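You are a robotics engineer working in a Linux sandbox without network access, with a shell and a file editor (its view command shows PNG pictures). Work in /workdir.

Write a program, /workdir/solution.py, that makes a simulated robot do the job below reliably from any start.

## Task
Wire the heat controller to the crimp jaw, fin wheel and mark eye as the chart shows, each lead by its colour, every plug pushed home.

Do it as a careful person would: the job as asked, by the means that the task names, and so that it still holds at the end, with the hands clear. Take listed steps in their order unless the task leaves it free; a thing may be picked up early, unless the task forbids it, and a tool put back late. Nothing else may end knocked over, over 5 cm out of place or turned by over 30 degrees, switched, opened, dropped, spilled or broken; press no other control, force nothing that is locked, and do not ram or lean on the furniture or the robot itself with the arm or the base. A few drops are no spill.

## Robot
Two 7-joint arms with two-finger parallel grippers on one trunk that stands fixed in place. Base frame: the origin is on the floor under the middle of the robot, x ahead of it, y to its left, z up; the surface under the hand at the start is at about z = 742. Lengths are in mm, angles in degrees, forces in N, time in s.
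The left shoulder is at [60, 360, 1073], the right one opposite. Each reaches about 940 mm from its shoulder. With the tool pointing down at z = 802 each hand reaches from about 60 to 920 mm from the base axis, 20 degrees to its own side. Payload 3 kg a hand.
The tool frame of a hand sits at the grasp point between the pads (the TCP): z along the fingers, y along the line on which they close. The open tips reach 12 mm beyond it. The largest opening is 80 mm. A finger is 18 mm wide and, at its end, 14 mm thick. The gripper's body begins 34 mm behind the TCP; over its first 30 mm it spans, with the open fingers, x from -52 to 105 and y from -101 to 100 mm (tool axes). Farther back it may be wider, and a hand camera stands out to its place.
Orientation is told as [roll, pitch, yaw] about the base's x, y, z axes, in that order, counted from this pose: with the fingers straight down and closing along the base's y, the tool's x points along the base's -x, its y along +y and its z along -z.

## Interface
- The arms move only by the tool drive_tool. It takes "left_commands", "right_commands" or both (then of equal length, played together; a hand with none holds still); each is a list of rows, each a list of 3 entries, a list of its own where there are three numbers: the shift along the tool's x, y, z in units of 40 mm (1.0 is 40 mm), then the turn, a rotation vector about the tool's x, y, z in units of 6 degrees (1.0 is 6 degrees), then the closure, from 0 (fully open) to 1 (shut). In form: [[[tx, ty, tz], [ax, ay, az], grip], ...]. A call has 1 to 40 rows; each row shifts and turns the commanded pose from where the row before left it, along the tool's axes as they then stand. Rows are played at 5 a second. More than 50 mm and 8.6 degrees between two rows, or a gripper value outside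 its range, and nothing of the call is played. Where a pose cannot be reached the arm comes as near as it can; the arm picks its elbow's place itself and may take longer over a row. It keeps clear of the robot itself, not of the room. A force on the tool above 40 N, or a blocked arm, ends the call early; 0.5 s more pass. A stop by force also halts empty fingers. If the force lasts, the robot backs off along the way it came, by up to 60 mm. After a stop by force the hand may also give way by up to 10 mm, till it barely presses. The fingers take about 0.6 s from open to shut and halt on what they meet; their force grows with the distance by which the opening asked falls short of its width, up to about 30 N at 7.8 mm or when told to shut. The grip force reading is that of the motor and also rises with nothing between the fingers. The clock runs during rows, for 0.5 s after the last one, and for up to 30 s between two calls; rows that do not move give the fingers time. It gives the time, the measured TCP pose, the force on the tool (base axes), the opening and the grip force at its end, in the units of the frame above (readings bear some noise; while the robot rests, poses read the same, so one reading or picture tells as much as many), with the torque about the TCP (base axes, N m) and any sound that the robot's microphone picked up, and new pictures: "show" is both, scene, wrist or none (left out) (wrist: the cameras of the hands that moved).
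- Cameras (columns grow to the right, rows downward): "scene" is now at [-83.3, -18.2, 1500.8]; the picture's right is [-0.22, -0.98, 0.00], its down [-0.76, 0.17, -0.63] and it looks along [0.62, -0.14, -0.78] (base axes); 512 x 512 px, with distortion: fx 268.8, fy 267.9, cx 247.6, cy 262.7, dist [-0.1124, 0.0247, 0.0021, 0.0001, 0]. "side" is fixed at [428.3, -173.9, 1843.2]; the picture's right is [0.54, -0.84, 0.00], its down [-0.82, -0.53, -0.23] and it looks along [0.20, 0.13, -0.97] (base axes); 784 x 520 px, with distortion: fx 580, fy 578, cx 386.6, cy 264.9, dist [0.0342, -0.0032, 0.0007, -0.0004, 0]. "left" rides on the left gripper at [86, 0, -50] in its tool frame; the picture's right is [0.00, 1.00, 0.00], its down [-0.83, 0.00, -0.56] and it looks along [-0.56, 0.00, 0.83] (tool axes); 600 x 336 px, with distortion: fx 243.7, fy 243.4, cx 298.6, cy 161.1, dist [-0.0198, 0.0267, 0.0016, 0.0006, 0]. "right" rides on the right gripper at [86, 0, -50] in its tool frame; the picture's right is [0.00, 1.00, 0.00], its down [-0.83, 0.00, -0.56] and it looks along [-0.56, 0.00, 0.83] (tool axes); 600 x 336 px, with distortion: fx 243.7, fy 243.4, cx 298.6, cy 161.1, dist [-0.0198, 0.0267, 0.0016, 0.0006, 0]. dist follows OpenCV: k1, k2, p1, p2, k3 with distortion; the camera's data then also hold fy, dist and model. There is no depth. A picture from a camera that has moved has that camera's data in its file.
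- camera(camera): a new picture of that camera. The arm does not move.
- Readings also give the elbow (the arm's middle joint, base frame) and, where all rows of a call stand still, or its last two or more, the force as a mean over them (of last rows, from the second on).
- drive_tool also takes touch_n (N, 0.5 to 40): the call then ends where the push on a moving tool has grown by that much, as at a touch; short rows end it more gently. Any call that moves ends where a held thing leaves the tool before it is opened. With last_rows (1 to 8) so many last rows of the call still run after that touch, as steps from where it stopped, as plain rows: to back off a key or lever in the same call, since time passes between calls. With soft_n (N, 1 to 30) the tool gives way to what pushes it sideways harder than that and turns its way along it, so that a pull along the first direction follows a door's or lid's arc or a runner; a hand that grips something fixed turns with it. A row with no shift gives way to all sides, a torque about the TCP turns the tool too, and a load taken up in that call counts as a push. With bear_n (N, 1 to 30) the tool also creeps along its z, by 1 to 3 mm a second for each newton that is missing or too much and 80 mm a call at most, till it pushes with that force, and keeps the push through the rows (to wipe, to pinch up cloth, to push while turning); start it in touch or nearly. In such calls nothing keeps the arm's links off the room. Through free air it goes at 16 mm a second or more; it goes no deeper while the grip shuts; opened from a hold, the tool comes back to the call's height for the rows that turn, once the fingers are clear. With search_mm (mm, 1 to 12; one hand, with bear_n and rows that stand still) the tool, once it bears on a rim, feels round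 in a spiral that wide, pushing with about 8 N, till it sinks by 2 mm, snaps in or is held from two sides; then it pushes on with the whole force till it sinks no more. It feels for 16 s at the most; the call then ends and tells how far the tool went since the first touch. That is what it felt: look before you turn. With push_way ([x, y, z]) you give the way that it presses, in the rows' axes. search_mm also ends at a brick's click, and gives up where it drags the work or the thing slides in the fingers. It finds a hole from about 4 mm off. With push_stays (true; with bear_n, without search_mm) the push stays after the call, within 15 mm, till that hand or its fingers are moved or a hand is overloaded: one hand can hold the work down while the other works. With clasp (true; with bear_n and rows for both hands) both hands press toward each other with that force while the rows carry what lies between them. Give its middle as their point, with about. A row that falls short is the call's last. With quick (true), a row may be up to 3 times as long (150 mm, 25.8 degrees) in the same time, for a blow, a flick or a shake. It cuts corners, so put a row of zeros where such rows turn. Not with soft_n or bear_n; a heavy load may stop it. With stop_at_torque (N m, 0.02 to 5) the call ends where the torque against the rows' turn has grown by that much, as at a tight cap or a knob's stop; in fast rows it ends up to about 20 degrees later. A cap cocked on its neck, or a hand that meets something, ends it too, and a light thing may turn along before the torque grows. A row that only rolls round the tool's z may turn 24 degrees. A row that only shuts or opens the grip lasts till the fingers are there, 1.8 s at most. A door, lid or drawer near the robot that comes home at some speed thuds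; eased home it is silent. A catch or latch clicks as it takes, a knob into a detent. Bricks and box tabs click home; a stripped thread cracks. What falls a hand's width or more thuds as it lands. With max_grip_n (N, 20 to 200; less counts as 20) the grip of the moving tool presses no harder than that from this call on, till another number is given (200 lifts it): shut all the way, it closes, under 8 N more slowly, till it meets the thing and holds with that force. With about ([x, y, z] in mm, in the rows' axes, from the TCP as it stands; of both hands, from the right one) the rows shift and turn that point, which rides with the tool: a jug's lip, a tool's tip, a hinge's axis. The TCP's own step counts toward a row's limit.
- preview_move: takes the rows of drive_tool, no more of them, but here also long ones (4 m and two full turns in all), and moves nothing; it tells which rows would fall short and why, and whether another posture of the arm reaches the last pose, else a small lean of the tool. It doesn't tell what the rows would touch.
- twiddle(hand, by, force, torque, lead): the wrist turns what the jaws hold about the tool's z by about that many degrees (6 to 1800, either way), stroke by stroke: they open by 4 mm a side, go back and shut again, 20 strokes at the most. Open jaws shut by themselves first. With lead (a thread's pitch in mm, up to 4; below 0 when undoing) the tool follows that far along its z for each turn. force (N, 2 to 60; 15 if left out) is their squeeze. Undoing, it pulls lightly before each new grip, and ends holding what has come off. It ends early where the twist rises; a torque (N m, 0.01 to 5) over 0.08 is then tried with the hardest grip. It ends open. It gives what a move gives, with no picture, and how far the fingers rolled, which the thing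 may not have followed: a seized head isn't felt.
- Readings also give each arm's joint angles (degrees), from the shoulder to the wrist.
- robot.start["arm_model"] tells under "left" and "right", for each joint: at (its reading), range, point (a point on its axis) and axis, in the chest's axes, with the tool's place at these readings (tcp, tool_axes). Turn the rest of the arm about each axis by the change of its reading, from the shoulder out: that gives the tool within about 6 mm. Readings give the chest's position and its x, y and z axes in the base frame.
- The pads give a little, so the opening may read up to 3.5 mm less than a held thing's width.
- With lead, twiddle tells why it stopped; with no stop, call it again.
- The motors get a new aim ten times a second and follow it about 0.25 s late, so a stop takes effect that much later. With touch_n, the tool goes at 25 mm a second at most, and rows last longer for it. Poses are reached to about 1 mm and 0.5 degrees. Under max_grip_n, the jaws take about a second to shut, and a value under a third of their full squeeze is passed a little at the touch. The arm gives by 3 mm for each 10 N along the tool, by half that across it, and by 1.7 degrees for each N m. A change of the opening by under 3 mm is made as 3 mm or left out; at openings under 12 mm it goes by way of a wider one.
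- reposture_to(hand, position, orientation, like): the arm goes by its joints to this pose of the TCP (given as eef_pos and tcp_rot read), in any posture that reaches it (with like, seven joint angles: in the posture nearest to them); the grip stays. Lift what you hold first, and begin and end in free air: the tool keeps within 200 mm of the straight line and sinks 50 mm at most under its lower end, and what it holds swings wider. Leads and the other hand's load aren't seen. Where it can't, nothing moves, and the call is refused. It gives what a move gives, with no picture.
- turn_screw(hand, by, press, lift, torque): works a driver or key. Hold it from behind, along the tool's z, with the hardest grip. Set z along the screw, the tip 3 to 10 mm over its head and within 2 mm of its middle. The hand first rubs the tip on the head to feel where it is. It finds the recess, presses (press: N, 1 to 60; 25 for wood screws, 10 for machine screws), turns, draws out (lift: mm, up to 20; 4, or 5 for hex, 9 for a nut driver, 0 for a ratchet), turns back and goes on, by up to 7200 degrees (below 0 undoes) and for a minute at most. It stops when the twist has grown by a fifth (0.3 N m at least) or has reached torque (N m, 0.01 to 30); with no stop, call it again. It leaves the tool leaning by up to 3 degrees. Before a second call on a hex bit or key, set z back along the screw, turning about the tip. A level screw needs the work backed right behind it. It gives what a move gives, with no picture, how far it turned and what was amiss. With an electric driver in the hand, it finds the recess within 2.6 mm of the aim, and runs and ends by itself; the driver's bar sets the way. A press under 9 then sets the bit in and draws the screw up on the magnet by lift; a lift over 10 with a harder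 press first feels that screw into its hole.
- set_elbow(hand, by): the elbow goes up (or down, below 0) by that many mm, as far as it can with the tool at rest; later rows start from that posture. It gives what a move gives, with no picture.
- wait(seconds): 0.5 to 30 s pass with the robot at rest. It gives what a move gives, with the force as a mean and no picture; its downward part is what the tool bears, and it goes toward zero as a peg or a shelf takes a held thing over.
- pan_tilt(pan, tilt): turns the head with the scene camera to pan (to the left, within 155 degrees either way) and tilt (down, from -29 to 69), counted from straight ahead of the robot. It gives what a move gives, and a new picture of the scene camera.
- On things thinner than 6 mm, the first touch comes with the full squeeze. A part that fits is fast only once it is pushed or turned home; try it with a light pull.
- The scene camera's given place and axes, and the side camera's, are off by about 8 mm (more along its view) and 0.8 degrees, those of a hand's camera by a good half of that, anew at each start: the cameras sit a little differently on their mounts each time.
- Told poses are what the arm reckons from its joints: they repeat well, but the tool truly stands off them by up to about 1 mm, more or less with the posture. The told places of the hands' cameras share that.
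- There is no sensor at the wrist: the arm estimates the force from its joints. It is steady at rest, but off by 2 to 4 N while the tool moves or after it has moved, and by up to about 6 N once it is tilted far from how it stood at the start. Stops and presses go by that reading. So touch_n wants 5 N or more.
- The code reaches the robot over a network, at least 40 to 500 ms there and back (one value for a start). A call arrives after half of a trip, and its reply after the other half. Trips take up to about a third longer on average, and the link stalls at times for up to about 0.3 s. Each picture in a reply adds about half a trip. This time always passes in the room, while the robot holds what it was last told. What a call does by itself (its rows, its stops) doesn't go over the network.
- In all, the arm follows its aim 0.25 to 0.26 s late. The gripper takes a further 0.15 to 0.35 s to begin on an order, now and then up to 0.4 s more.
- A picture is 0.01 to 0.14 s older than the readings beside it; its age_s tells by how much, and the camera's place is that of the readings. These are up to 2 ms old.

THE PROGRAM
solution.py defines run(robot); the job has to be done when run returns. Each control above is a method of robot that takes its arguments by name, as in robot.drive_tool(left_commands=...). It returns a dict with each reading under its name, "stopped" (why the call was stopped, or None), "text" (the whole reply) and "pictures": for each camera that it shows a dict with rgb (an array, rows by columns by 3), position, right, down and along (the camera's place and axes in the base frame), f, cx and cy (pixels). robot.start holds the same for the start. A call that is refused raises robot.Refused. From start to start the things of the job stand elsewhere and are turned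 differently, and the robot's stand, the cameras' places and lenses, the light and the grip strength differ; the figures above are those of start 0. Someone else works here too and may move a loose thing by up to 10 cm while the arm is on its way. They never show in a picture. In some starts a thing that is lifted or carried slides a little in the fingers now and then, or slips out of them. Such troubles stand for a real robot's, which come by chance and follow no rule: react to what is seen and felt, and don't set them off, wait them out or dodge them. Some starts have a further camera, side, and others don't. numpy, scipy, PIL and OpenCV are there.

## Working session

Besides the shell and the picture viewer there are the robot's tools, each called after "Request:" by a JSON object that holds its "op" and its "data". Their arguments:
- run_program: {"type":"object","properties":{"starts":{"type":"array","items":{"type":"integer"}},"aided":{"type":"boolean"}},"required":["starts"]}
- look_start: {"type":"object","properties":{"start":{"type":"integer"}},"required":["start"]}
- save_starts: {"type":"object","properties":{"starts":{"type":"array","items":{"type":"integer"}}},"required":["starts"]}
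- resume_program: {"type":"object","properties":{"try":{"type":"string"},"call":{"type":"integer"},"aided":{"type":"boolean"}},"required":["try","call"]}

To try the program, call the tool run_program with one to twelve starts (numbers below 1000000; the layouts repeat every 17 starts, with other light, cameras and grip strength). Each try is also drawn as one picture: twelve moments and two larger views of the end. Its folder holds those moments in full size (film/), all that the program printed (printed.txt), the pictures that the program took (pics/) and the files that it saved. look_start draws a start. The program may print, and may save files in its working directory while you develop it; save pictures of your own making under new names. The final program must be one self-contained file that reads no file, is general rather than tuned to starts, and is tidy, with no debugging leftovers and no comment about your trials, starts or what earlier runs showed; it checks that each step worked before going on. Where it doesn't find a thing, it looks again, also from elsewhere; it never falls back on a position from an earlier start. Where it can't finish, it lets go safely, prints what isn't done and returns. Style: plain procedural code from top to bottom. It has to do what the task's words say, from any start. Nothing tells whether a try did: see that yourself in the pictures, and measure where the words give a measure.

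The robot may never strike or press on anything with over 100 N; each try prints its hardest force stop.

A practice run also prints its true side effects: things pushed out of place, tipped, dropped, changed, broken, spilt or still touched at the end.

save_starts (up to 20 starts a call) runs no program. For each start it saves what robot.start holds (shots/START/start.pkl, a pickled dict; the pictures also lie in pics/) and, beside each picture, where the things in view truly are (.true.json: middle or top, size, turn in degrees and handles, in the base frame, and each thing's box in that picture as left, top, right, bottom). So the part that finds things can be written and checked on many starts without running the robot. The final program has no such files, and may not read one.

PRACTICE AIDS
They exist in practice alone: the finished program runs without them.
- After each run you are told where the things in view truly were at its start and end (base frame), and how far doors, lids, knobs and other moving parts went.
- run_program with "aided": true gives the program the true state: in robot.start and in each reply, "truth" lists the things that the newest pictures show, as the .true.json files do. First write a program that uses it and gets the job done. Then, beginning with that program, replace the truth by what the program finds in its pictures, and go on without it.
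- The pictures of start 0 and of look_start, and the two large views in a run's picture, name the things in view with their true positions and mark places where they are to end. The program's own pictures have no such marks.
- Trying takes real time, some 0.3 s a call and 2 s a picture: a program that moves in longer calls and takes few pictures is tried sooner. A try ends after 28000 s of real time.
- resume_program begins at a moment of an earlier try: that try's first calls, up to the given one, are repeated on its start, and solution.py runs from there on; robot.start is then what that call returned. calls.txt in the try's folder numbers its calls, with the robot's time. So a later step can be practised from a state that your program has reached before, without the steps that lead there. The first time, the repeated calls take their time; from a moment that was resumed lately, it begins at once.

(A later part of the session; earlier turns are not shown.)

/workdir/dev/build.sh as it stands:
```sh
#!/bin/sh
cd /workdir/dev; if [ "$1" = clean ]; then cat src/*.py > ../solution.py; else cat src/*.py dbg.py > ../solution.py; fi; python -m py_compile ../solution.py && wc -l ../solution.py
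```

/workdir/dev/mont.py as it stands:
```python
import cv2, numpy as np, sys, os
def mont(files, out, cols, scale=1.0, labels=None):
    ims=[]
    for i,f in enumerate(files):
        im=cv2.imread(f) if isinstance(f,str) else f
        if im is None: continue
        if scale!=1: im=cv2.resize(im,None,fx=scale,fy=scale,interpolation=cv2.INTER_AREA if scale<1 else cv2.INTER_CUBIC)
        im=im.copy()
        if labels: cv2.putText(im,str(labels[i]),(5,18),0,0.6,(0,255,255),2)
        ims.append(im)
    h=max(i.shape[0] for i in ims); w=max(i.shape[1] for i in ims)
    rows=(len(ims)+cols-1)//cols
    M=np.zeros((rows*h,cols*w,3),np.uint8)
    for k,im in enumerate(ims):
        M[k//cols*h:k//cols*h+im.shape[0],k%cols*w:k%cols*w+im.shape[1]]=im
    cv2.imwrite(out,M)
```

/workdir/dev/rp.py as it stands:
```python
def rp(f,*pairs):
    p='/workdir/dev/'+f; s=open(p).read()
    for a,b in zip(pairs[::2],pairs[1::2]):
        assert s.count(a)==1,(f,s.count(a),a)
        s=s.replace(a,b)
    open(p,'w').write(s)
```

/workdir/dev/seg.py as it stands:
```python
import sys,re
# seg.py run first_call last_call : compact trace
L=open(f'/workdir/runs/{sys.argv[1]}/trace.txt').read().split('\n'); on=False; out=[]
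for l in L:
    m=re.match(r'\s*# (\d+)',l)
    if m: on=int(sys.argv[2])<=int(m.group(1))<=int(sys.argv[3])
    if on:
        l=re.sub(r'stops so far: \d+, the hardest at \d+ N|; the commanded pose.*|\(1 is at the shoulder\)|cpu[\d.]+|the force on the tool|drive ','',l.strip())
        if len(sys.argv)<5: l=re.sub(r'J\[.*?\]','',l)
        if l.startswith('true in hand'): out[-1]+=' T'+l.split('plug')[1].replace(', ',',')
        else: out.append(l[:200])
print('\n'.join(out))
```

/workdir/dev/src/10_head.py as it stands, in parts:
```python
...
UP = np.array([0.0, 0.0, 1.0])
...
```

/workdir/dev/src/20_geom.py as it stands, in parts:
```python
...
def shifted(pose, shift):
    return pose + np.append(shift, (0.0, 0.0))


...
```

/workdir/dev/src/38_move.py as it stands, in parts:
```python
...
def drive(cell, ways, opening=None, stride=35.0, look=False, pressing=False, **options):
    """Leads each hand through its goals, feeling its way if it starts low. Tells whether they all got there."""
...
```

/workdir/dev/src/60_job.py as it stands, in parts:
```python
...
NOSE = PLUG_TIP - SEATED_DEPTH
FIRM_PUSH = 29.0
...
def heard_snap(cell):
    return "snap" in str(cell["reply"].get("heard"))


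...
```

```bash
cd /workdir && cat > solution.py <<'EOF'
def run(robot):
    s = robot.start
    print(s.get("stopped"), s["left_contact_force"], s["right_contact_force"], s["left_eef_pos"], s["right_eef_pos"])
    print([l for l in s["text"].split("\n") if "stop" in l])
EOF
cd runs; python - <<'EOF'
for r in ('020_start204',):
    L=[l.split() for l in open(r+'/calls.txt')]; t=[0]+[float(l[1]) for l in L]
    s=''
    for i in range(0,len(L)-135):
        d=t[i+1]-t[i]
        s+=(f'\n[{L[i][0]}]' if L[i][3][0]=='p' and L[i-1][3][0]!='p' else ' ')+f'{d:.1f}'+('' if L[i][3]=='drive_tool' else L[i][3][0])
    print(r,s,'\n')
EOF
```

```text
020_start204  2.7 3.6 7.6 3.3 6.9r 4.5r 1.3 2.6 9.2 1.4s 2.4 2.0s
[13]0.5p 3.2 1.3 2.5 0.9 1.4 0.9 8.6 1.3 1.4 5.1 2.9 4.5 1.5 1.5s 3.8 2.6 7.0 3.3
[32]0.9p 2.7 1.3 2.4 1.0 1.3 0.9 10.6 1.6 1.8 4.9 5.6 1.5 1.2s 3.2 2.7 7.7 2.5
[50]1.0p 3.1 1.5 2.0 1.1 1.0 10.3 1.6 1.3 5.2 5.5 1.7 3.0 2.6 7.3 2.6
[66]0.8p 3.2 1.2 2.0 1.3 1.0 8.0 2.6 1.5 1.4 1.1 1.2 1.1 1.2 1.0 1.7 3.8 6.3 1.6 1.3s 2.7 2.6 6.2 1.2s 3.1
[91]0.8p 2.9 1.3 2.0 1.5 1.0 7.7 2.6 1.5 1.2 1.2 1.1 1.2 1.1 1.2 0.9 1.4 3.6 6.4 1.7 1.2s 3.2 2.6 7.8 4.1
[116]1.0p 4.0 1.2 2.6 0.9 1.2 0.9 10.8 1.6 1.3 5.2 5.5 2.1 3.4 2.6 7.0 3.7
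[133]1.0p 4.2 1.3 1.9 1.4 0.9 9.6 1.6 1.4 5.1 5.7 2.4 3.7 2.6 8.5 4.1
[149]0.8p 3.4 1.3 1.9 1.4 0.9 7.2 2.5 1.5 1.2 1.1 1.2 1.2 1.1 1.1 1.2 1.3 3.8 6.4 2.2 3.3 2.6 7.5 2.2
[173]0.7p 3.0 1.3 1.9 1.2 0.9 10.3 2.4 1.7 1.2 1.1 1.2 1.1 1.2 1.1 1.0 1.8 3.7 6.4 2.5 1.5s 3.4 2.6 8.2 2.9
[198]0.8p 3.1 1.3 2.0 1.3 1.0 10.4 2.7 1.5 1.2 1.1 1.1 1.2 1.2 1.1 1.0 1.3 3.8 6.3 1.6 1.2s 4.5 2.6 7.1 2.4
[223]0.7p 3.8 1.2 2.0 1.3 1.0 8.6 2.5 1.6 1.2 1.1 1.1 1.2 1.2 1.0 1.7 3.8 6.3 1.6 1.2s 3.4 2.6 6.4 2.4
[247]1.1p 3.6 1.2 2.5 1.0 1.3 1.1 10.6 1.5 1.4 4.9 2.9 4.5 1.8 1.5s 3.4 2.6 7.5 3.4
[266]0.9p 3.1 1.3 1.9 1.6 1.0 6.7 1.6 1.3 5.2 5.5 1.5 4.3 2.6 7.2 3.3
[282]0.8p 2.9 1.3 1.9 1.2 0.9 14.9 2.5 1.6 1.4 1.1 1.2 1.1 1.1 1.2 1.2 1.7 3.8 6.4 2.3 1.4s 3.9 2.6 6.2 3.1
[307]1.0p 4.3 1.3 2.3 0.9 1.4 0.9 9.8 1.6 1.5 5.2 5.4 1.5 1.2s 3.4 2.6 6.5 3.2
[325]0.7p 4.6 1.3 1.9 1.4 0.9 10.1 2.5 1.6 1.1 1.2 1.1 1.2 1.1 1.2 0.9 1.8 3.8 6.3 1.6 3.8 2.6 6.2 2.5
[349]0.7p 3.6 1.3 1.9 1.4 0.9 13.2 2.7 1.6 1.2 1.2 1.1 1.2 1.2 1.1 1.2 1.1 1.8 3.8 6.3 1.6 3.1 2.6 6.1 4.1
[374]1.0p 3.0 1.3 2.5 1.0 1.3 1.0 12.8 1.5 1.9 5.2 2.9 4.5 2.0 4.1 2.6 5.7 3.6
[392]0.8p 4.9 1.3 2.0 1.3 1.0 7.4 1.5 1.4 5.2 5.4 1.8 3.9 2.6 5.9 4.0
[408]0.9p 4.4 1.2 2.5 1.0 1.3 1.0 10.2 1.5 1.4 5.1 5.5 2.2 3.1 2.6 6.1 3.1
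[425]0.9p 4.3 1.3 1.9 1.6 1.0 7.3 1.5 1.2 5.1 5.5 1.9 4.1 2.6 5.7 3.6
[441]0.8p 5.0 1.3 1.9 1.2 0.9 7.3 1.5 1.4 5.1 5.5 2.0 3.7 2.6 6.3 4.1
[457]0.8p 4.7 1.3 2.2 1.3 1.0 9.9 2.5 1.5 1.2 1.1 1.2 1.1 1.2 0.9 1.8 3.8 6.3 2.2 1.3s 3.9 2.6 2.7 2.0 3.4 2.1 1.4 0.9 1.2 
```

Request:
{"op": "resume_program", "data": {"try": "020_start207", "call": 351}}

```text
start 207: the program ran to its end; ended at 876 s after 0 calls; force stops 1, the hardest at 42 N; side effects: loom red b is still touched; picture: runs/022_start207/film.png
truly, at the start (base frame, mm): green lead middle [647.0, -57.0, 746.0]; green plug middle [791.0, -54.0, 750.0], turned -111.0 degrees; green plug middle [736.0, -146.0, 750.0], turned -96.0 degrees; red lead middle [704.0, 233.0, 746.0]; red plug middle [842.0, 162.0, 750.0], turned -125.0 degrees; red plug middle [720.0, 112.0, 750.0], turned -140.0 degrees; yellow lead middle [492.0, -525.0, 748.0]; yellow plug middle [598.0, -505.0, 751.0], turned -124.0 degrees; yellow plug middle [616.0, -619.0, 750.0], turned -108.0 degrees; blue lead middle [582.0, -240.0, 746.0]; blue plug middle [695.0, -242.0, 750.0], turned -110.0 degrees; blue plug middle [716.0, -265.0, 750.0], turned -90.0 degrees; orange lead middle [549.0, -405.0, 748.0]; orange plug middle [671.0, -310.0, 750.0], turned -66.0 degrees; orange plug middle [666.0, -443.0, 750.0], turned -91.0 degrees
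truly, at the end (base frame, mm): green lead middle [661.0, -48.0, 765.0]; green plug middle [790.0, 7.0, 788.0], turned -98.0 degrees; green plug middle [768.0, -145.0, 788.0], turned -98.0 degrees; red lead middle [671.0, -52.0, 770.0]; red plug middle [797.0, 58.0, 788.0], turned -97.0 degrees; red plug middle [761.0, -190.0, 788.0], turned -97.0 degrees; yellow lead middle [660.0, -404.0, 779.0]; yellow plug middle [755.0, -235.0, 788.0], turned -97.0 degrees; yellow plug middle [702.0, -595.0, 788.0], turned -100.0 degrees; blue lead middle [620.0, -369.0, 768.0]; blue plug middle [749.0, -279.0, 788.0], turned -98.0 degrees; blue plug middle [717.0, -492.0, 788.0], turned -99.0 degrees; orange lead middle [613.0, -374.0, 764.0]; orange plug middle [742.0, -323.0, 788.0], turned -98.0 degrees; orange plug middle [725.0, -441.0, 788.0], turned -98.0 degrees
stopped in row 1 (left hand): the force on the tool passed its limit at 42 N (the readings are from after the stop); the commanded pose is now the measured one [-2.7, 3.4, 2.1] [1.0, -0.1, -0.3] [752.8, -189.6, 796.0] [560.3, -519.9, 994.5]
['stops so far: 1, the hardest at 42 N', 'stopped in row 1 (left hand): the force on the tool passed its limit at 42 N (the readings are from after the stop); the commanded pose is now the measured one']
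```

Request:
{"op": "resume_program", "data": {"try": "020_start204", "call": 523}}

```text
start 204: the program ran to its end; ended at 1431 s after 0 calls; force stops 1, the hardest at 40 N; side effects: loom yellow b is still touched; picture: runs/023_start204/film.png
truly, at the start (base frame, mm): green lead middle [587.0, 57.0, 745.0]; green plug middle [725.0, 96.0, 749.0], turned -95.0 degrees; green plug middle [687.0, -47.0, 749.0], turned -109.0 degrees; red lead middle [610.0, 168.0, 745.0]; red plug middle [709.0, 220.0, 749.0], turned -60.0 degrees; red plug middle [738.0, 198.0, 749.0], turned -101.0 degrees; yellow lead middle [558.0, -413.0, 745.0]; yellow plug middle [682.0, -351.0, 749.0], turned -78.0 degrees; yellow plug middle [683.0, -449.0, 749.0], turned -87.0 degrees; blue lead middle [536.0, -142.0, 745.0]; blue plug middle [667.0, -150.0, 749.0], turned -98.0 degrees; blue plug middle [646.0, -201.0, 749.0], turned -103.0 degrees; orange lead middle [461.0, -277.0, 745.0]; orange plug middle [569.0, -240.0, 749.0], turned -104.0 degrees; orange plug middle [598.0, -347.0, 749.0], turned -103.0 degrees
truly, at the end (base frame, mm): green lead middle [614.0, 15.0, 765.0]; green plug middle [739.0, 94.0, 787.0], turned -94.0 degrees; green plug middle [728.0, -60.0, 786.0], turned -94.0 degrees; red lead middle [630.0, 26.0, 774.0]; red plug middle [725.0, -104.0, 786.0], turned 12.0 degrees; red plug middle [743.0, 146.0, 787.0], turned -94.0 degrees; yellow lead middle [640.0, -327.0, 780.0]; yellow plug middle [721.0, -149.0, 788.0], turned -94.0 degrees; yellow plug middle [696.0, -514.0, 787.0], turned -94.0 degrees; blue lead middle [597.0, -292.0, 767.0]; blue plug middle [718.0, -195.0, 787.0], turned -94.0 degrees;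 blue plug middle [703.0, -410.0, 786.0], turned -95.0 degrees; orange lead middle [590.0, -290.0, 762.0]; orange plug middle [715.0, -239.0, 787.0], turned -94.0 degrees; orange plug middle [706.0, -358.0, 786.0], turned -94.0 degrees
None [1.9, -0.8, 1.0] [-8.8, -1.0, 2.8] [557.2, 518.9, 990.8] [687.7, -513.1, 797.4]
['stops so far: 1, the hardest at 40 N']
```

Request:
{"op": "resume_program", "data": {"try": "020_start204", "call": 522}}

```text
start 204: the program ran to its end; ended at 1430 s after 0 calls; force stops 1, the hardest at 40 N; side effects: loom yellow b is still touched; picture: runs/024_start204/film.png
truly, at the start (base frame, mm): green lead middle [587.0, 57.0, 745.0]; green plug middle [725.0, 96.0, 749.0], turned -95.0 degrees; green plug middle [687.0, -47.0, 749.0], turned -109.0 degrees; red lead middle [610.0, 168.0, 745.0]; red plug middle [709.0, 220.0, 749.0], turned -60.0 degrees; red plug middle [738.0, 198.0, 749.0], turned -101.0 degrees; yellow lead middle [558.0, -413.0, 745.0]; yellow plug middle [682.0, -351.0, 749.0], turned -78.0 degrees; yellow plug middle [683.0, -449.0, 749.0], turned -87.0 degrees; blue lead middle [536.0, -142.0, 745.0]; blue plug middle [667.0, -150.0, 749.0], turned -98.0 degrees; blue plug middle [646.0, -201.0, 749.0], turned -103.0 degrees; orange lead middle [461.0, -277.0, 745.0]; orange plug middle [569.0, -240.0, 749.0], turned -104.0 degrees; orange plug middle [598.0, -347.0, 749.0], turned -103.0 degrees
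truly, at the end (base frame, mm): green lead middle [614.0, 15.0, 765.0]; green plug middle [739.0, 94.0, 787.0], turned -94.0 degrees; green plug middle [728.0, -60.0, 786.0], turned -94.0 degrees; red lead middle [630.0, 26.0, 774.0]; red plug middle [725.0, -104.0, 786.0], turned 12.0 degrees; red plug middle [743.0, 146.0, 787.0], turned -94.0 degrees; yellow lead middle [640.0, -327.0, 780.0]; yellow plug middle [721.0, -149.0, 788.0], turned -94.0 degrees; yellow plug middle [696.0, -514.0, 787.0], turned -94.0 degrees; blue lead middle [597.0, -292.0, 767.0]; blue plug middle [718.0, -195.0, 787.0], turned -94.0 degrees; blue plug middle [703.0, -410.0, 786.0], turned -95.0 degrees; orange lead middle [590.0, -290.0, 762.0]; orange plug middle [715.0, -239.0, 787.0], turned -94.0 degrees; orange plug middle [706.0, -358.0, 786.0], turned -94.0 degrees
None [2.0, -1.2, 1.0] [-31.2, 1.0, 3.4] [556.6, 518.9, 991.1] [687.8, -513.1, 797.4]
['stops so far: 1, the hardest at 40 N']
```

Request:
{"op": "resume_program", "data": {"try": "020_start204", "call": 506}}

```text
start 204: the program ran to its end; ended at 1394 s after 0 calls; force stops 1, the hardest at 40 N; side effects: loom green a is still touched; picture: runs/025_start204/film.png
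truly, at the start (base frame, mm): green lead middle [587.0, 57.0, 745.0]; green plug middle [725.0, 96.0, 749.0], turned -95.0 degrees; green plug middle [687.0, -47.0, 749.0], turned -109.0 degrees; red lead middle [610.0, 168.0, 745.0]; red plug middle [709.0, 220.0, 749.0], turned -60.0 degrees; red plug middle [738.0, 198.0, 749.0], turned -101.0 degrees; yellow lead middle [558.0, -413.0, 745.0]; yellow plug middle [682.0, -351.0, 749.0], turned -78.0 degrees; yellow plug middle [683.0, -449.0, 749.0], turned -87.0 degrees; blue lead middle [536.0, -142.0, 745.0]; blue plug middle [667.0, -150.0, 749.0], turned -98.0 degrees; blue plug middle [646.0, -201.0, 749.0], turned -103.0 degrees; orange lead middle [461.0, -277.0, 745.0]; orange plug middle [569.0, -240.0, 749.0], turned -104.0 degrees; orange plug middle [598.0, -347.0, 749.0], turned -103.0 degrees
truly, at the end (base frame, mm): green lead middle [614.0, 15.0, 765.0]; green plug middle [739.0, 94.0, 787.0], turned -94.0 degrees; green plug middle [728.0, -60.0, 786.0], turned -94.0 degrees; red lead middle [630.0, 26.0, 774.0]; red plug middle [725.0, -104.0, 786.0], turned 12.0 degrees; red plug middle [743.0, 146.0, 787.0], turned -94.0 degrees; yellow lead middle [640.0, -327.0, 780.0]; yellow plug middle [721.0, -149.0, 788.0], turned -94.0 degrees; yellow plug middle [696.0, -513.0, 787.0], turned -95.0 degrees; blue lead middle [597.0, -291.0, 767.0]; blue plug middle [718.0, -195.0, 787.0], turned -94.0 degrees; blue plug middle [703.0, -410.0, 786.0], turned -95.0 degrees; orange lead middle [590.0, -290.0, 762.0]; orange plug middle [715.0, -239.0, 787.0], turned -94.0 degrees; orange plug middle [706.0, -358.0, 786.0], turned -94.0 degrees; blue loom bin middle [1036.0, 309.0, 782.0], turned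 -91.0 degrees
None [-2.3, 0.0, 1.5] [0.2, 0.3, -0.7] [731.4, 94.3, 798.1] [560.8, -519.8, 992.3]
['stops so far: 1, the hardest at 40 N']
```

Request:
{"op": "resume_program", "data": {"try": "020_start204", "call": 297}}

```text
start 204: the program ran to its end; ended at 824 s after 0 calls; force stops 0; side effects: loom blue b is still touched; picture: runs/026_start204/film.png
truly, at the start (base frame, mm): green lead middle [587.0, 57.0, 745.0]; green plug middle [725.0, 96.0, 749.0], turned -95.0 degrees; green plug middle [687.0, -47.0, 749.0], turned -109.0 degrees; red lead middle [610.0, 168.0, 745.0]; red plug middle [709.0, 220.0, 749.0], turned -60.0 degrees; red plug middle [738.0, 198.0, 749.0], turned -101.0 degrees; yellow lead middle [558.0, -413.0, 745.0]; yellow plug middle [682.0, -351.0, 749.0], turned -78.0 degrees; yellow plug middle [683.0, -449.0, 749.0], turned -87.0 degrees; blue lead middle [536.0, -142.0, 745.0]; blue plug middle [667.0, -150.0, 749.0], turned -98.0 degrees; blue plug middle [646.0, -201.0, 749.0], turned -103.0 degrees; orange lead middle [461.0, -277.0, 745.0]; orange plug middle [569.0, -240.0, 749.0], turned -104.0 degrees; orange plug middle [598.0, -347.0, 749.0], turned -103.0 degrees
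truly, at the end (base frame, mm): green lead middle [614.0, 33.0, 764.0]; green plug middle [738.0, 94.0, 786.0], turned -94.0 degrees; green plug middle [728.0, -60.0, 787.0], turned -94.0 degrees; red lead middle [617.0, 111.0, 765.0]; red plug middle [684.0, 12.0, 749.0], turned -124.0 degrees; red plug middle [743.0, 146.0, 787.0], turned -94.0 degrees; yellow lead middle [551.0, -440.0, 757.0]; yellow plug middle [625.0, -298.0, 750.0], turned -55.0 degrees; yellow plug middle [696.0, -513.0, 787.0], turned -94.0 degrees; blue lead middle [576.0, -302.0, 756.0]; blue plug middle [646.0, -135.0, 749.0], turned -28.0 degrees; blue plug middle [703.0, -410.0, 787.0], turned -94.0 degrees; orange lead middle [590.0, -296.0, 762.0]; orange plug middle [715.0, -239.0, 787.0], turned -94.0 degrees; orange plug middle [706.0, -358.0, 786.0], turned -94.0 degrees
None [2.8, -1.0, 0.0] [-4.6, 0.3, -1.5] [562.4, 519.8, 993.0] [695.7, -409.4, 796.4]
[]
```

Request:
{"op": "resume_program", "data": {"try": "020_start204", "call": 408}}

```text
start 204: the program ran to its end; ended at 1147 s after 0 calls; force stops 1, the hardest at 40 N; side effects: none; picture: runs/027_start204/film.png
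truly, at the start (base frame, mm): green lead middle [587.0, 57.0, 745.0]; green plug middle [725.0, 96.0, 749.0], turned -95.0 degrees; green plug middle [687.0, -47.0, 749.0], turned -109.0 degrees; red lead middle [610.0, 168.0, 745.0]; red plug middle [709.0, 220.0, 749.0], turned -60.0 degrees; red plug middle [738.0, 198.0, 749.0], turned -101.0 degrees; yellow lead middle [558.0, -413.0, 745.0]; yellow plug middle [682.0, -351.0, 749.0], turned -78.0 degrees; yellow plug middle [683.0, -449.0, 749.0], turned -87.0 degrees; blue lead middle [536.0, -142.0, 745.0]; blue plug middle [667.0, -150.0, 749.0], turned -98.0 degrees; blue plug middle [646.0, -201.0, 749.0], turned -103.0 degrees; orange lead middle [461.0, -277.0, 745.0]; orange plug middle [569.0, -240.0, 749.0], turned -104.0 degrees; orange plug middle [598.0, -347.0, 749.0], turned -103.0 degrees
truly, at the end (base frame, mm): green lead middle [613.0, 25.0, 765.0]; green plug middle [738.0, 94.0, 786.0], turned -94.0 degrees; green plug middle [728.0, -60.0, 787.0], turned -94.0 degrees; red lead middle [614.0, 47.0, 770.0]; red plug middle [643.0, -113.0, 749.0], turned 26.0 degrees; red plug middle [743.0, 146.0, 787.0], turned -94.0 degrees; yellow lead middle [640.0, -327.0, 780.0]; yellow plug middle [721.0, -149.0, 788.0], turned -94.0 degrees; yellow plug middle [696.0, -513.0, 787.0], turned -95.0 degrees; blue lead middle [597.0, -291.0, 767.0]; blue plug middle [718.0, -195.0, 787.0], turned -94.0 degrees; blue plug middle [703.0, -410.0, 786.0], turned -95.0 degrees; orange lead middle [590.0, -290.0, 762.0]; orange plug middle [715.0, -239.0, 787.0], turned -94.0 degrees; orange plug middle [706.0, -358.0, 786.0], turned -94.0 degrees
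None [1.1, -1.1, 1.7] [0.2, 0.2, 1.4] [560.1, 519.7, 993.6] [609.6, -94.6, 867.0]
[]
```

Request:
{"op": "resume_program", "data": {"try": "020_start204", "call": 365}}

```text
start 204: the program ran to its end; ended at 1008 s after 0 calls; force stops 1, the hardest at 40 N; side effects: loom yellow a is still touched; picture: runs/028_start204/film.png
truly, at the start (base frame, mm): green lead middle [587.0, 57.0, 745.0]; green plug middle [725.0, 96.0, 749.0], turned -95.0 degrees; green plug middle [687.0, -47.0, 749.0], turned -109.0 degrees; red lead middle [610.0, 168.0, 745.0]; red plug middle [709.0, 220.0, 749.0], turned -60.0 degrees; red plug middle [738.0, 198.0, 749.0], turned -101.0 degrees; yellow lead middle [558.0, -413.0, 745.0]; yellow plug middle [682.0, -351.0, 749.0], turned -78.0 degrees; yellow plug middle [683.0, -449.0, 749.0], turned -87.0 degrees; blue lead middle [536.0, -142.0, 745.0]; blue plug middle [667.0, -150.0, 749.0], turned -98.0 degrees; blue plug middle [646.0, -201.0, 749.0], turned -103.0 degrees; orange lead middle [461.0, -277.0, 745.0]; orange plug middle [569.0, -240.0, 749.0], turned -104.0 degrees; orange plug middle [598.0, -347.0, 749.0], turned -103.0 degrees
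truly, at the end (base frame, mm): green lead middle [614.0, 33.0, 764.0]; green plug middle [738.0, 94.0, 786.0], turned -94.0 degrees; green plug middle [728.0, -60.0, 787.0], turned -94.0 degrees; red lead middle [617.0, 111.0, 765.0]; red plug middle [684.0, 12.0, 749.0], turned -124.0 degrees; red plug middle [743.0, 146.0, 787.0], turned -94.0 degrees; yellow lead middle [640.0, -327.0, 780.0]; yellow plug middle [721.0, -149.0, 788.0], turned -94.0 degrees; yellow plug middle [696.0, -513.0, 787.0], turned -95.0 degrees; blue lead middle [597.0, -291.0, 767.0]; blue plug middle [718.0, -195.0, 787.0], turned -94.0 degrees; blue plug middle [703.0, -410.0, 786.0], turned -95.0 degrees; orange lead middle [590.0, -290.0, 762.0]; orange plug middle [715.0, -239.0, 787.0], turned -94.0 degrees; orange plug middle [706.0, -358.0, 786.0], turned -94.0 degrees
None [1.2, -1.3, 2.8] [-5.5, -4.4, 1.6] [561.7, 519.6, 991.8] [715.0, -149.0, 796.3]
['stops so far: 1, the hardest at 40 N']
```

Request:
{"op": "resume_program", "data": {"try": "020_start204", "call": 340}}

```text
start 204: the program ran to its end; ended at 943 s after 0 calls; force stops 1, the hardest at 40 N; side effects: loom blue a is still touched; picture: runs/029_start204/film.png
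truly, at the start (base frame, mm): green lead middle [587.0, 57.0, 745.0]; green plug middle [725.0, 96.0, 749.0], turned -95.0 degrees; green plug middle [687.0, -47.0, 749.0], turned -109.0 degrees; red lead middle [610.0, 168.0, 745.0]; red plug middle [709.0, 220.0, 749.0], turned -60.0 degrees; red plug middle [738.0, 198.0, 749.0], turned -101.0 degrees; yellow lead middle [558.0, -413.0, 745.0]; yellow plug middle [682.0, -351.0, 749.0], turned -78.0 degrees; yellow plug middle [683.0, -449.0, 749.0], turned -87.0 degrees; blue lead middle [536.0, -142.0, 745.0]; blue plug middle [667.0, -150.0, 749.0], turned -98.0 degrees; blue plug middle [646.0, -201.0, 749.0], turned -103.0 degrees; orange lead middle [461.0, -277.0, 745.0]; orange plug middle [569.0, -240.0, 749.0], turned -104.0 degrees; orange plug middle [598.0, -347.0, 749.0], turned -103.0 degrees
truly, at the end (base frame, mm): green lead middle [614.0, 33.0, 764.0]; green plug middle [738.0, 94.0, 786.0], turned -94.0 degrees; green plug middle [728.0, -60.0, 787.0], turned -94.0 degrees; red lead middle [617.0, 111.0, 765.0]; red plug middle [684.0, 12.0, 749.0], turned -124.0 degrees; red plug middle [743.0, 146.0, 787.0], turned -94.0 degrees; yellow lead middle [551.0, -441.0, 757.0]; yellow plug middle [625.0, -299.0, 750.0], turned -55.0 degrees; yellow plug middle [696.0, -513.0, 787.0], turned -94.0 degrees; blue lead middle [597.0, -293.0, 766.0]; blue plug middle [718.0, -194.0, 787.0], turned -94.0 degrees; blue plug middle [703.0, -410.0, 787.0], turned -94.0 degrees; orange lead middle [590.0, -290.0, 760.0]; orange plug middle [715.0, -239.0, 787.0], turned -94.0 degrees; orange plug middle [706.0, -358.0, 786.0], turned -94.0 degrees
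None [1.8, -2.2, 1.4] [-5.6, -0.5, 1.5] [559.3, 519.8, 990.9] [711.9, -194.2, 797.0]
['stops so far: 1, the hardest at 40 N']
```

Request:
{"op": "resume_program", "data": {"try": "020_start204", "call": 317}}

```text
start 204: the program ran to its end; ended at 886 s after 0 calls; force stops 1, the hardest at 40 N; side effects: none; picture: runs/030_start204/film.png
truly, at the start (base frame, mm): green lead middle [587.0, 57.0, 745.0]; green plug middle [725.0, 96.0, 749.0], turned -95.0 degrees; green plug middle [687.0, -47.0, 749.0], turned -109.0 degrees; red lead middle [610.0, 168.0, 745.0]; red plug middle [709.0, 220.0, 749.0], turned -60.0 degrees; red plug middle [738.0, 198.0, 749.0], turned -101.0 degrees; yellow lead middle [558.0, -413.0, 745.0]; yellow plug middle [682.0, -351.0, 749.0], turned -78.0 degrees; yellow plug middle [683.0, -449.0, 749.0], turned -87.0 degrees; blue lead middle [536.0, -142.0, 745.0]; blue plug middle [667.0, -150.0, 749.0], turned -98.0 degrees; blue plug middle [646.0, -201.0, 749.0], turned -103.0 degrees; orange lead middle [461.0, -277.0, 745.0]; orange plug middle [569.0, -240.0, 749.0], turned -104.0 degrees; orange plug middle [598.0, -347.0, 749.0], turned -103.0 degrees
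truly, at the end (base frame, mm): green lead middle [614.0, 33.0, 764.0]; green plug middle [738.0, 94.0, 786.0], turned -94.0 degrees; green plug middle [728.0, -60.0, 787.0], turned -94.0 degrees; red lead middle [617.0, 111.0, 765.0]; red plug middle [684.0, 12.0, 749.0], turned -124.0 degrees; red plug middle [743.0, 146.0, 787.0], turned -94.0 degrees; yellow lead middle [551.0, -440.0, 757.0]; yellow plug middle [625.0, -299.0, 750.0], turned -55.0 degrees; yellow plug middle [696.0, -513.0, 787.0], turned -94.0 degrees; blue lead middle [552.0, -320.0, 756.0]; blue plug middle [587.0, -145.0, 749.0], turned -25.0 degrees; blue plug middle [703.0, -410.0, 787.0], turned -94.0 degrees; orange lead middle [590.0, -289.0, 762.0]; orange plug middle [715.0, -239.0, 787.0], turned -94.0 degrees; orange plug middle [706.0, -358.0, 786.0], turned -94.0 degrees
None [1.5, 0.1, 0.9] [0.9, -0.3, 0.7] [559.9, 520.1, 993.3] [546.9, -184.9, 852.0]
['stops so far: 1, the hardest at 40 N']
```

Request:
{"op": "resume_program", "data": {"try": "020_start204", "call": 310}}

```text
start 204: the program ran to its end; ended at 865 s after 0 calls; force stops 1, the hardest at 40 N; side effects: none; picture: runs/031_start204/film.png
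truly, at the start (base frame, mm): green lead middle [587.0, 57.0, 745.0]; green plug middle [725.0, 96.0, 749.0], turned -95.0 degrees; green plug middle [687.0, -47.0, 749.0], turned -109.0 degrees; red lead middle [610.0, 168.0, 745.0]; red plug middle [709.0, 220.0, 749.0], turned -60.0 degrees; red plug middle [738.0, 198.0, 749.0], turned -101.0 degrees; yellow lead middle [558.0, -413.0, 745.0]; yellow plug middle [682.0, -351.0, 749.0], turned -78.0 degrees; yellow plug middle [683.0, -449.0, 749.0], turned -87.0 degrees; blue lead middle [536.0, -142.0, 745.0]; blue plug middle [667.0, -150.0, 749.0], turned -98.0 degrees; blue plug middle [646.0, -201.0, 749.0], turned -103.0 degrees; orange lead middle [461.0, -277.0, 745.0]; orange plug middle [569.0, -240.0, 749.0], turned -104.0 degrees; orange plug middle [598.0, -347.0, 749.0], turned -103.0 degrees
truly, at the end (base frame, mm): green lead middle [614.0, 33.0, 764.0]; green plug middle [738.0, 94.0, 786.0], turned -94.0 degrees; green plug middle [728.0, -60.0, 787.0], turned -94.0 degrees; red lead middle [617.0, 111.0, 765.0]; red plug middle [684.0, 12.0, 749.0], turned -124.0 degrees; red plug middle [743.0, 146.0, 787.0], turned -94.0 degrees; yellow lead middle [551.0, -440.0, 757.0]; yellow plug middle [625.0, -298.0, 750.0], turned -55.0 degrees; yellow plug middle [696.0, -513.0, 787.0], turned -94.0 degrees; blue lead middle [576.0, -302.0, 756.0]; blue plug middle [646.0, -135.0, 749.0], turned -28.0 degrees; blue plug middle [703.0, -410.0, 787.0], turned -94.0 degrees; orange lead middle [590.0, -296.0, 762.0]; orange plug middle [715.0, -239.0, 787.0], turned -94.0 degrees; orange plug middle [706.0, -358.0, 786.0], turned -94.0 degrees
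stopped in row 8 (right hand): the force on the tool passed its limit at 40 N (the readings are from after the stop); the commanded pose is now the measured one [1.5, -0.1, 1.1] [0.5, -1.2, -0.1] [559.9, 520.0, 993.3] [610.4, -190.8, 756.2]
['stops so far: 1, the hardest at 40 N', 'stopped in row 8 (right hand): the force on the tool passed its limit at 40 N (the readings are from after the stop); the commanded pose is now the measured one']
```

```bash
cd /workdir/dev && cat > e14.py <<'EOF'
from rp import rp
rp('src/60_job.py',
'''FIRM_PUSH = 29.0
''','''FIRM_PUSH = 29.0
MOST_LOAD = 35.0
''',
'''    goal = shifted(grip, -(spare + doubt + 2.5) * UP) if feel else grip
    if drive(cell, {hand: [goal]}, stride=3.0, touch_n=6.5):
''','''    goal = shifted(grip, -(spare + doubt + 4.0) * UP) if feel else grip
    if drive(cell, {hand: [goal]}, stride=1.2 if feel else 2.0, touch_n=6.5):
''',
'''        force = (idle - cell["reply"][hand + "_contact_force"]) @ forward
        if heard_snap(cell) or stopped or force > FIRM_PUSH or (force > 9.0 and left > NOSE - 1.5) or left < -NOSE:
            break
        short -= min(2.5, (FIRM_PUSH + 3.0 - force) / 5.0)
''','''        reading = cell["reply"][hand + "_contact_force"]
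        force, load = (idle - reading) @ forward, np.linalg.norm(reading)
        firm, on_rim = force > FIRM_PUSH or load > MOST_LOAD, force > 9.0 and left > NOSE - 1.5
        if heard_snap(cell) or stopped or firm or on_rim or left < -NOSE:
            break
        short -= min(2.5, (FIRM_PUSH + 3.0 - force) / 5.0, (MOST_LOAD + 3.0 - load) / 10.0)
''')
EOF
python e14.py && ./build.sh
```

```text
1741 ../solution.py
```

Request:
{"op": "run_program", "data": {"starts": [212,219,220], "aided": false}}

```text
start 212: the program ran to its end; ended at 2873 s after 1085 calls; force stops 0; side effects: none; picture: runs/032_start212/film.png
truly, at the start (base frame, mm): green lead middle [615.0, 262.0, 738.0]; green plug middle [738.0, 292.0, 742.0], turned -104.0 degrees; green plug middle [737.0, 182.0, 742.0], turned -113.0 degrees; red lead middle [582.0, 372.0, 739.0]; red plug middle [675.0, 483.0, 742.0], turned -71.0 degrees; red plug middle [684.0, 407.0, 742.0], turned -36.0 degrees; yellow lead middle [632.0, -129.0, 738.0]; yellow plug middle [749.0, -32.0, 742.0], turned -52.0 degrees; yellow plug middle [752.0, -210.0, 742.0], turned -111.0 degrees; blue lead middle [585.0, 71.0, 738.0]; blue plug middle [716.0, 114.0, 742.0], turned -85.0 degrees; blue plug middle [698.0, 71.0, 742.0], turned -65.0 degrees; orange lead middle [610.0, -135.0, 739.0]; orange plug middle [671.0, -40.0, 742.0], turned -70.0 degrees; orange plug middle [769.0, -124.0, 742.0], turned -77.0 degrees
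truly, at the end (base frame, mm): green lead middle [656.0, 245.0, 756.0]; green plug middle [771.0, 332.0, 779.0], turned -86.0 degrees; green plug middle [780.0, 178.0, 780.0], turned -87.0 degrees; red lead middle [667.0, 246.0, 762.0]; red plug middle [767.0, 384.0, 780.0], turned -86.0 degrees; red plug middle [783.0, 133.0, 779.0], turned -86.0 degrees; yellow lead middle [735.0, -96.0, 771.0]; yellow plug middle [786.0, 88.0, 780.0], turned 171.0 degrees; yellow plug middle [809.0, -276.0, 779.0], turned -87.0 degrees; blue lead middle [696.0, -103.0, 760.0]; blue plug middle [789.0, 43.0, 780.0], turned -86.0 degrees; blue plug middle [802.0, -172.0, 779.0], turned -88.0 degrees; orange lead middle [675.0, -69.0, 753.0]; orange plug middle [791.0, -1.0, 779.0], turned -88.0 degrees; orange plug middle [799.0, -120.0, 779.0], turned -87.0 degrees
10 seated; pl:oR+ pl:oR+ sh:yR+ pl:gL+ pl:gL+ sh:rL+ pl:yR+ pl:bR+ sh:bL+ pl:bL+ pl:rL+ pl:rL+ sh:yR+ sh:yR+ sh:yL+ sh:yL- sh:yL+ sh:yL- sh:yR+ sh:yR- sh:yR- sh:yR- sh:yL- sh:yR- sh:yL- sh:yR- sh:yR- sh:yL- sh:yR- sh:yR- sh:yR- sh:yL- sh:yL- sh:yR- sh:yR- sh:yR- sh:yR- sh:yL- sh:yL- sh:yR- sh:yR+ sh:yR- sh:yR- sh:yR+ sh:yR+ sh:yR+ sh:yR+ sh:yR+ sh:yR+ sh:yR+ sh:yR+ sh:yR+ sh:yR+ pl:yR+

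start 219: the program ran to its end; ended at 1371 s after 565 calls; force stops 0; side effects: none; picture: runs/032_start219/film.png
truly, at the start (base frame, mm): green lead middle [599.0, 62.0, 737.0]; green plug middle [623.0, 212.0, 741.0], turned -27.0 degrees; green plug middle [729.0, 105.0, 741.0], turned -39.0 degrees; red lead middle [682.0, 409.0, 737.0]; red plug middle [807.0, 412.0, 741.0], turned -107.0 degrees; red plug middle [797.0, 329.0, 741.0], turned -113.0 degrees; yellow lead middle [506.0, -373.0, 737.0]; yellow plug middle [578.0, -257.0, 741.0], turned -48.0 degrees; yellow plug middle [638.0, -342.0, 741.0], turned -63.0 degrees; blue lead middle [508.0, -49.0, 738.0]; blue plug middle [643.0, -20.0, 741.0], turned -93.0 degrees; blue plug middle [624.0, -91.0, 741.0], turned -90.0 degrees; orange lead middle [467.0, -133.0, 739.0]; orange plug middle [585.0, -135.0, 741.0], turned -115.0 degrees; orange plug middle [586.0, -209.0, 741.0], turned -110.0 degrees
truly, at the end (base frame, mm): green lead middle [656.0, 124.0, 770.0]; green plug middle [776.0, 187.0, 779.0], turned 83.0 degrees; green plug middle [754.0, 35.0, 779.0], turned 82.0 degrees; red lead middle [661.0, 133.0, 757.0]; red plug middle [783.0, 239.0, 779.0], turned -98.0 degrees; red plug middle [748.0, -10.0, 778.0], turned -97.0 degrees; yellow lead middle [648.0, -225.0, 769.0]; yellow plug middle [742.0, -54.0, 779.0], turned -98.0 degrees; yellow plug middle [691.0, -415.0, 778.0], turned -100.0 degrees; blue lead middle [608.0, -189.0, 756.0]; blue plug middle [736.0, -99.0, 779.0], turned -99.0 degrees; blue plug middle [706.0, -312.0, 779.0], turned -99.0 degrees; orange lead middle [601.0, -184.0, 756.0]; orange plug middle [729.0, -143.0, 779.0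], turned -98.0 degrees; orange plug middle [713.0, -261.0, 779.0], turned -98.0 degrees
10 seated; pl:bR- pl:bR+ sh:oR+ sh:yR+ pl:bR+ pl:yR+ sh:oR+ pl:oR+ sh:yR+ pl:oR+ sh:gL+ pl:yR+ pl:gL+ sh:gL+ pl:gL+ pl:rL+ sh:rL+ pl:rL+

start 220: the program ran to its end; ended at 1345 s after 498 calls; force stops 0; side effects: none; picture: runs/032_start220/film.png
truly, at the start (base frame, mm): green lead middle [589.0, 163.0, 751.0]; green plug middle [678.0, 258.0, 755.0], turned -40.0 degrees; green plug middle [712.0, 198.0, 755.0], turned -66.0 degrees; red lead middle [536.0, 273.0, 751.0]; red plug middle [555.0, 382.0, 755.0], turned -42.0 degrees; red plug middle [669.0, 358.0, 755.0], turned -40.0 degrees; yellow lead middle [555.0, -259.0, 751.0]; yellow plug middle [690.0, -181.0, 755.0], turned -66.0 degrees; yellow plug middle [664.0, -324.0, 755.0], turned -90.0 degrees; blue lead middle [543.0, 68.0, 752.0]; blue plug middle [653.0, 62.0, 755.0], turned -107.0 degrees; blue plug middle [671.0, 78.0, 755.0], turned -108.0 degrees; orange lead middle [528.0, -154.0, 751.0]; orange plug middle [609.0, -47.0, 755.0], turned -56.0 degrees; orange plug middle [663.0, -132.0, 755.0], turned -66.0 degrees
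truly, at the end (base frame, mm): green lead middle [605.0, 227.0, 768.0]; green plug middle [705.0, 324.0, 792.0], turned -78.0 degrees; green plug middle [738.0, 173.0, 792.0], turned -77.0 degrees; red lead middle [614.0, 232.0, 773.0]; red plug middle [694.0, 374.0, 792.0], turned -77.0 degrees; red plug middle [748.0, 129.0, 792.0], turned -77.0 degrees; yellow lead middle [728.0, -107.0, 792.0]; yellow plug middle [757.0, 85.0, 792.0], turned -78.0 degrees; yellow plug middle [835.0, -271.0, 792.0], turned -78.0 degrees; blue lead middle [693.0, -95.0, 783.0]; blue plug middle [813.0, -170.0, 792.0], turned -78.0 degrees; blue plug middle [767.0, 41.0, 792.0], turned -78.0 degrees; orange lead middle [668.0, -76.0, 772.0]; orange plug middle [776.0, -3.0, 792.0], turned -78.0 degrees; orange plug middle [802.0, -119.0, 792.0], turned -78.0 degrees
10 seated; sh:yR+ sh:rL+ pl:yR+ sh:bL+ pl:gL+ sh:gL+ pl:gL+ pl:oR+ pl:oR+ sh:bL+ pl:bR+ pl:bL+ pl:yR+ pl:rL+ pl:rL+
```

```bash
cd /workdir/dev; cat > sh.py <<'EOF'
import sys,re
L=open(f'/workdir/runs/{sys.argv[1]}/trace.txt').read().split('\n'); k=-1; cur=None; n=0
for l in L:
    s=l.strip()
    m=re.match(r'# (\d+)',s)
    if m: n=int(m.group(1))
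    if s.startswith('> choose_move'): k+=1
    if s.startswith('> shift_plug'):
        cur=f"{k} #{n} "+re.sub(r'\s+',' ',s[13:]).split('[')[0].replace('way(','').replace('right','R').replace('left','L')
    elif cur and s.startswith('<') and s.split()[1] in ('lower_fingers','take','carry','tip_off'): cur+=f' {s.split()[1][:3]}={s.split()[2][:4]}'
    elif cur and 'thud' in s: cur+=' THUD'
    elif s.startswith('< shift_plug'):
        if k>=int(sys.argv[2]): print(cur)
        cur=None
EOF
python sh.py 032_start212 12
```

```text
12 #291  R y<720,-63,58;1.32> d50 c240  low=True tak=3.30 car=True
13 #310  R y<658,38,90;1.34> d106 c132  low=True tak=3.00 car=True
14 #329  L y<618,-27,104;1.34> d5 c23  low=True tak=13.6 car=True
15 #346  L y<676,54,82;1.33> d114 c161  low=True tak=3.70 car=Fals
16 #368  L y<662,26,124;1.32> d5 c32  low=True tak=14.8 car=True
17 #384  L y<676,57,81;1.34> d138 c182  low=True tak=3.80 car=Fals
18 #411  R y<602,24,145;1.34> d10 c56  low=True tak=14.1 car=True tip=True
19 #433  R y<740,-16,108;1.32> d178 c395  tak=None
20 #444  R y<738,-15,115;1.32> d178 c677  tak=None
21 #455  R y<738,-15,114;1.32> d178 c693  tak=None
22 #467  L y<739,-16,114;1.33> d162 c785  tak=None
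23 #479  R y<737,-14,114;1.31> d138 c929  tak=None
24 #490  L y<738,-14,113;1.32> d154 c947  tak=None
25 #502  R y<737,-13,115;1.32> d178 c841  tak=None
26 #513  R y<737,-13,114;1.32> d178 c864  tak=None
27 #525  L y<738,-14,114;1.33> d154 c1018  tak=None
28 #537  R y<737,-13,115;1.31> d138 c994  tak=None
29 #547  R y<737,-12,115;1.32> d162 c998  tak=None
30 #557  R y<736,-12,115;1.31> d178 c1006  tak=None
31 #571  L y<738,-13,114;1.33> d162 c1241  tak=None
32 #584  L y<737,-13,114;1.33> d162 c1284  tak=None
33 #596  R y<737,-12,114;1.32> d138 c997  tak=None
34 #606  R y<736,-11,113;1.30> d138 c1168  tak=None
35 #618  R y<735,-11,113;1.32> d178 c1323  tak=None
36 #629  R y<736,-11,113;1.31> d138 c1256  tak=None
37 #643  L y<736,-11,114;1.30> d178 c1597  tak=None
38 #664  L y<736,-11,115;1.31> d178 c1626  low=Fals tak=None tip=True
39 #684  R y<732,-21,120;1.32> d154 c1740  tak=None
40 #695  R y<732,-21,120;1.30> d138 c1691  low=True tak=3.40 car=True tip=True
41 #719  R y<753,-68,84;1.32> d98 c332  low=Fals tak=None
42 #732  R y<752,-67,91;1.31> d138 c201  low=True tak=0.00
43 #745  R y<752,-63,94;1.31> d154 c435  low=True tak=3.20 car=True tip=True
44 #767  R y<545,-255,-128;1.34> d5 c29  low=True tak=14.1 car=True
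45 #783  R y<622,-232,-108;1.31> d5 c25  low=True tak=13.5 car=True
46 #799  R y<634,-213,-115;1.24> d5 c26  low=True tak=13.5 car=True
47 #815  R y<625,-244,-90;1.34> d0 c26  low=True tak=13.5 car=True
48 #831  R y<623,-220,-113;1.32> d10 c151  low=True tak=13.5 car=True
49 #847  R y<624,-250,-88;1.34> d-11 c37  low=True tak=13.5 car=True
50 #863  R y<623,-205,-125;1.26> d-11 c164  low=True tak=13.5 car=True
51 #879  R y<625,-235,-97;1.32> d58 c75  low=True tak=3.40 car=True
52 #896  R y<634,-231,-93;1.22> d74 c88  low=True tak=3.30 car=True
```

```bash
cd /workdir/dev && cat tp.py; python tp.py 032_start212:12,14,16,19,28,40,44,48,53
```

```text
from top import *
import re
def pic(run,ds):
    moves=[];n=0
    for l in open(f'../runs/{run}/trace.txt'):
        m=re.match(r'\s*# (\d+)',l)
        if m: n=int(m.group(1))
        if l.startswith(' < choose_move ['): moves.append((n,l))
    im=topdown(ds,2.5); c=ds[0]['cell']; px=lambda p:tuple(int(v) for v in (row_measures(c,np.array([p[0],p[1],0.]))[:2]+[500,40])/2.5)
    for n,l in moves:
        if 0<=n-ds[-1]['n']<=4:
            a=[float(v) for v in re.search(r'<(-?\d+),(-?\d+)',l[3:]).groups()]; sp=re.search(r'place:\[([-\d.]+), ([-\d.]+)',l)
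            b=[float(v) for v in sp.groups()] if sp else socket_place(c,tuple(re.search(r',\[([a-z ]+),(\w+)\]',l).groups()))
            cv2.arrowedLine(im,px(a),px(b),(255,0,255) if sp else (255,255,0),1,cv2.LINE_AA,tipLength=.1)
    return im
ims=[];lab=[]
for a in sys.argv[1:]:
    r,ks=a.split(':'); S=surveys(r)
    for k in map(int,ks.split(',')): ims.append(pic(r,S[k])); lab.append(f"{r[9:]}:{k}")
mont(ims,'m1.png',4,labels=lab)
```

View /workdir/dev/m1.png

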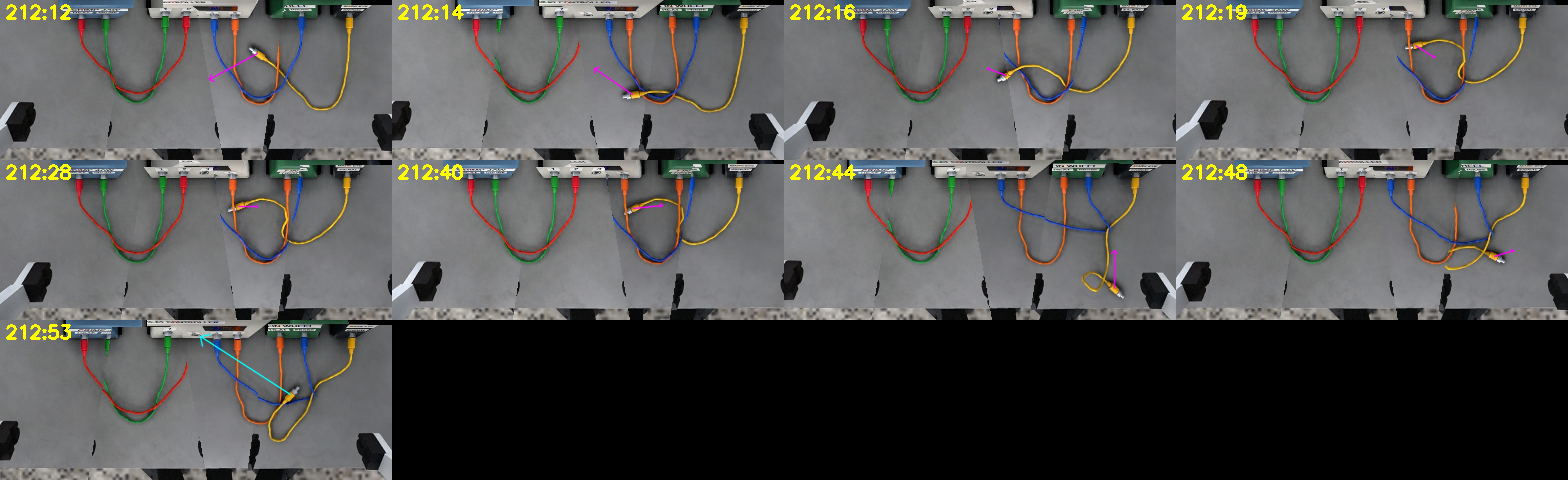

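```bash
cd /workdir/dev && python seg.py 032_start212 433 436 | cut -c1-170 | grep -v preview; python seg.py 032_start212 537 539 | cut -c1-170| grep -v preview; sed -n 1,30p ld.py | cut -c1-200
```

```text
> shift_plug  right y<740,-16,108;1.32> way(d178 c395 [691.3, -138.8, 750.6, -37.2, 35.0]->[651.2, -182.0, 750.6, -43.0, 35.0])
> take  right y<740,-16,108;1.32> [691.3, -138.8, 750.6, -37.2, 35.0] 15.00 {place:[691.3, -138.8, 742.4],yaw:-37.18,distance:178.00}
# 434 1174.1 r [691.3,-138.5,776.7,-37.2,34.7] F[3.0,-0.4,3.5] o14.7 
< take None 
# 435 1175.6 r [691.3,-138.5,776.8,-37.2,34.7] F[3.0,-0.5,3.5] o17.7 
# 436 1179.7 r [690.5,-138.4,845.8,-37.2,34.7] F[1.7,-0.4,1.7] o17.7 
> laden_side  right
> shift_plug  right y<737,-13,115;1.31> way(d138 c994 [728.4, -136.2, 750.6, 29.7, 35.0]->[695.6, -174.9, 750.6, 12.9, 35.0])
> take  right y<737,-13,115;1.31> [728.4, -136.2, 750.6, 29.7, 35.0] 15.00 {place:[728.4, -136.2, 742.4],yaw:29.72,distance:138.00}
# 538 1476.7 r [727.6,-135.7,776.2,29.9,35.2] F[1.9,3.1,2.8] o15.4 
< take None 
# 539 1478.1 r [727.5,-135.9,776.4,29.8,35.2] F[2.0,3.1,2.9] o18.4 
import glob,pickle,numpy as np,cv2,json,time
from mont import mont
np.set_printoptions(linewidth=200,suppress=True,precision=2)
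for f in sorted(glob.glob('/workdir/dev/src/*.py')): exec(compile(open(f).read(),f,'exec'))
def reply_of(d):
    r=dict(d['state']); r['pictures']={d['cam']:d}; return r
def load(path):
    out=[]; f=open(path,'rb')
    while True:
        try: out.append(pickle.load(f))
        except EOFError: return out
def u8(x,g=1.0): return np.ascontiguousarray((255*(np.clip(x,0,255)/255.)**g).astype('u1')[:,:,::-1])
```

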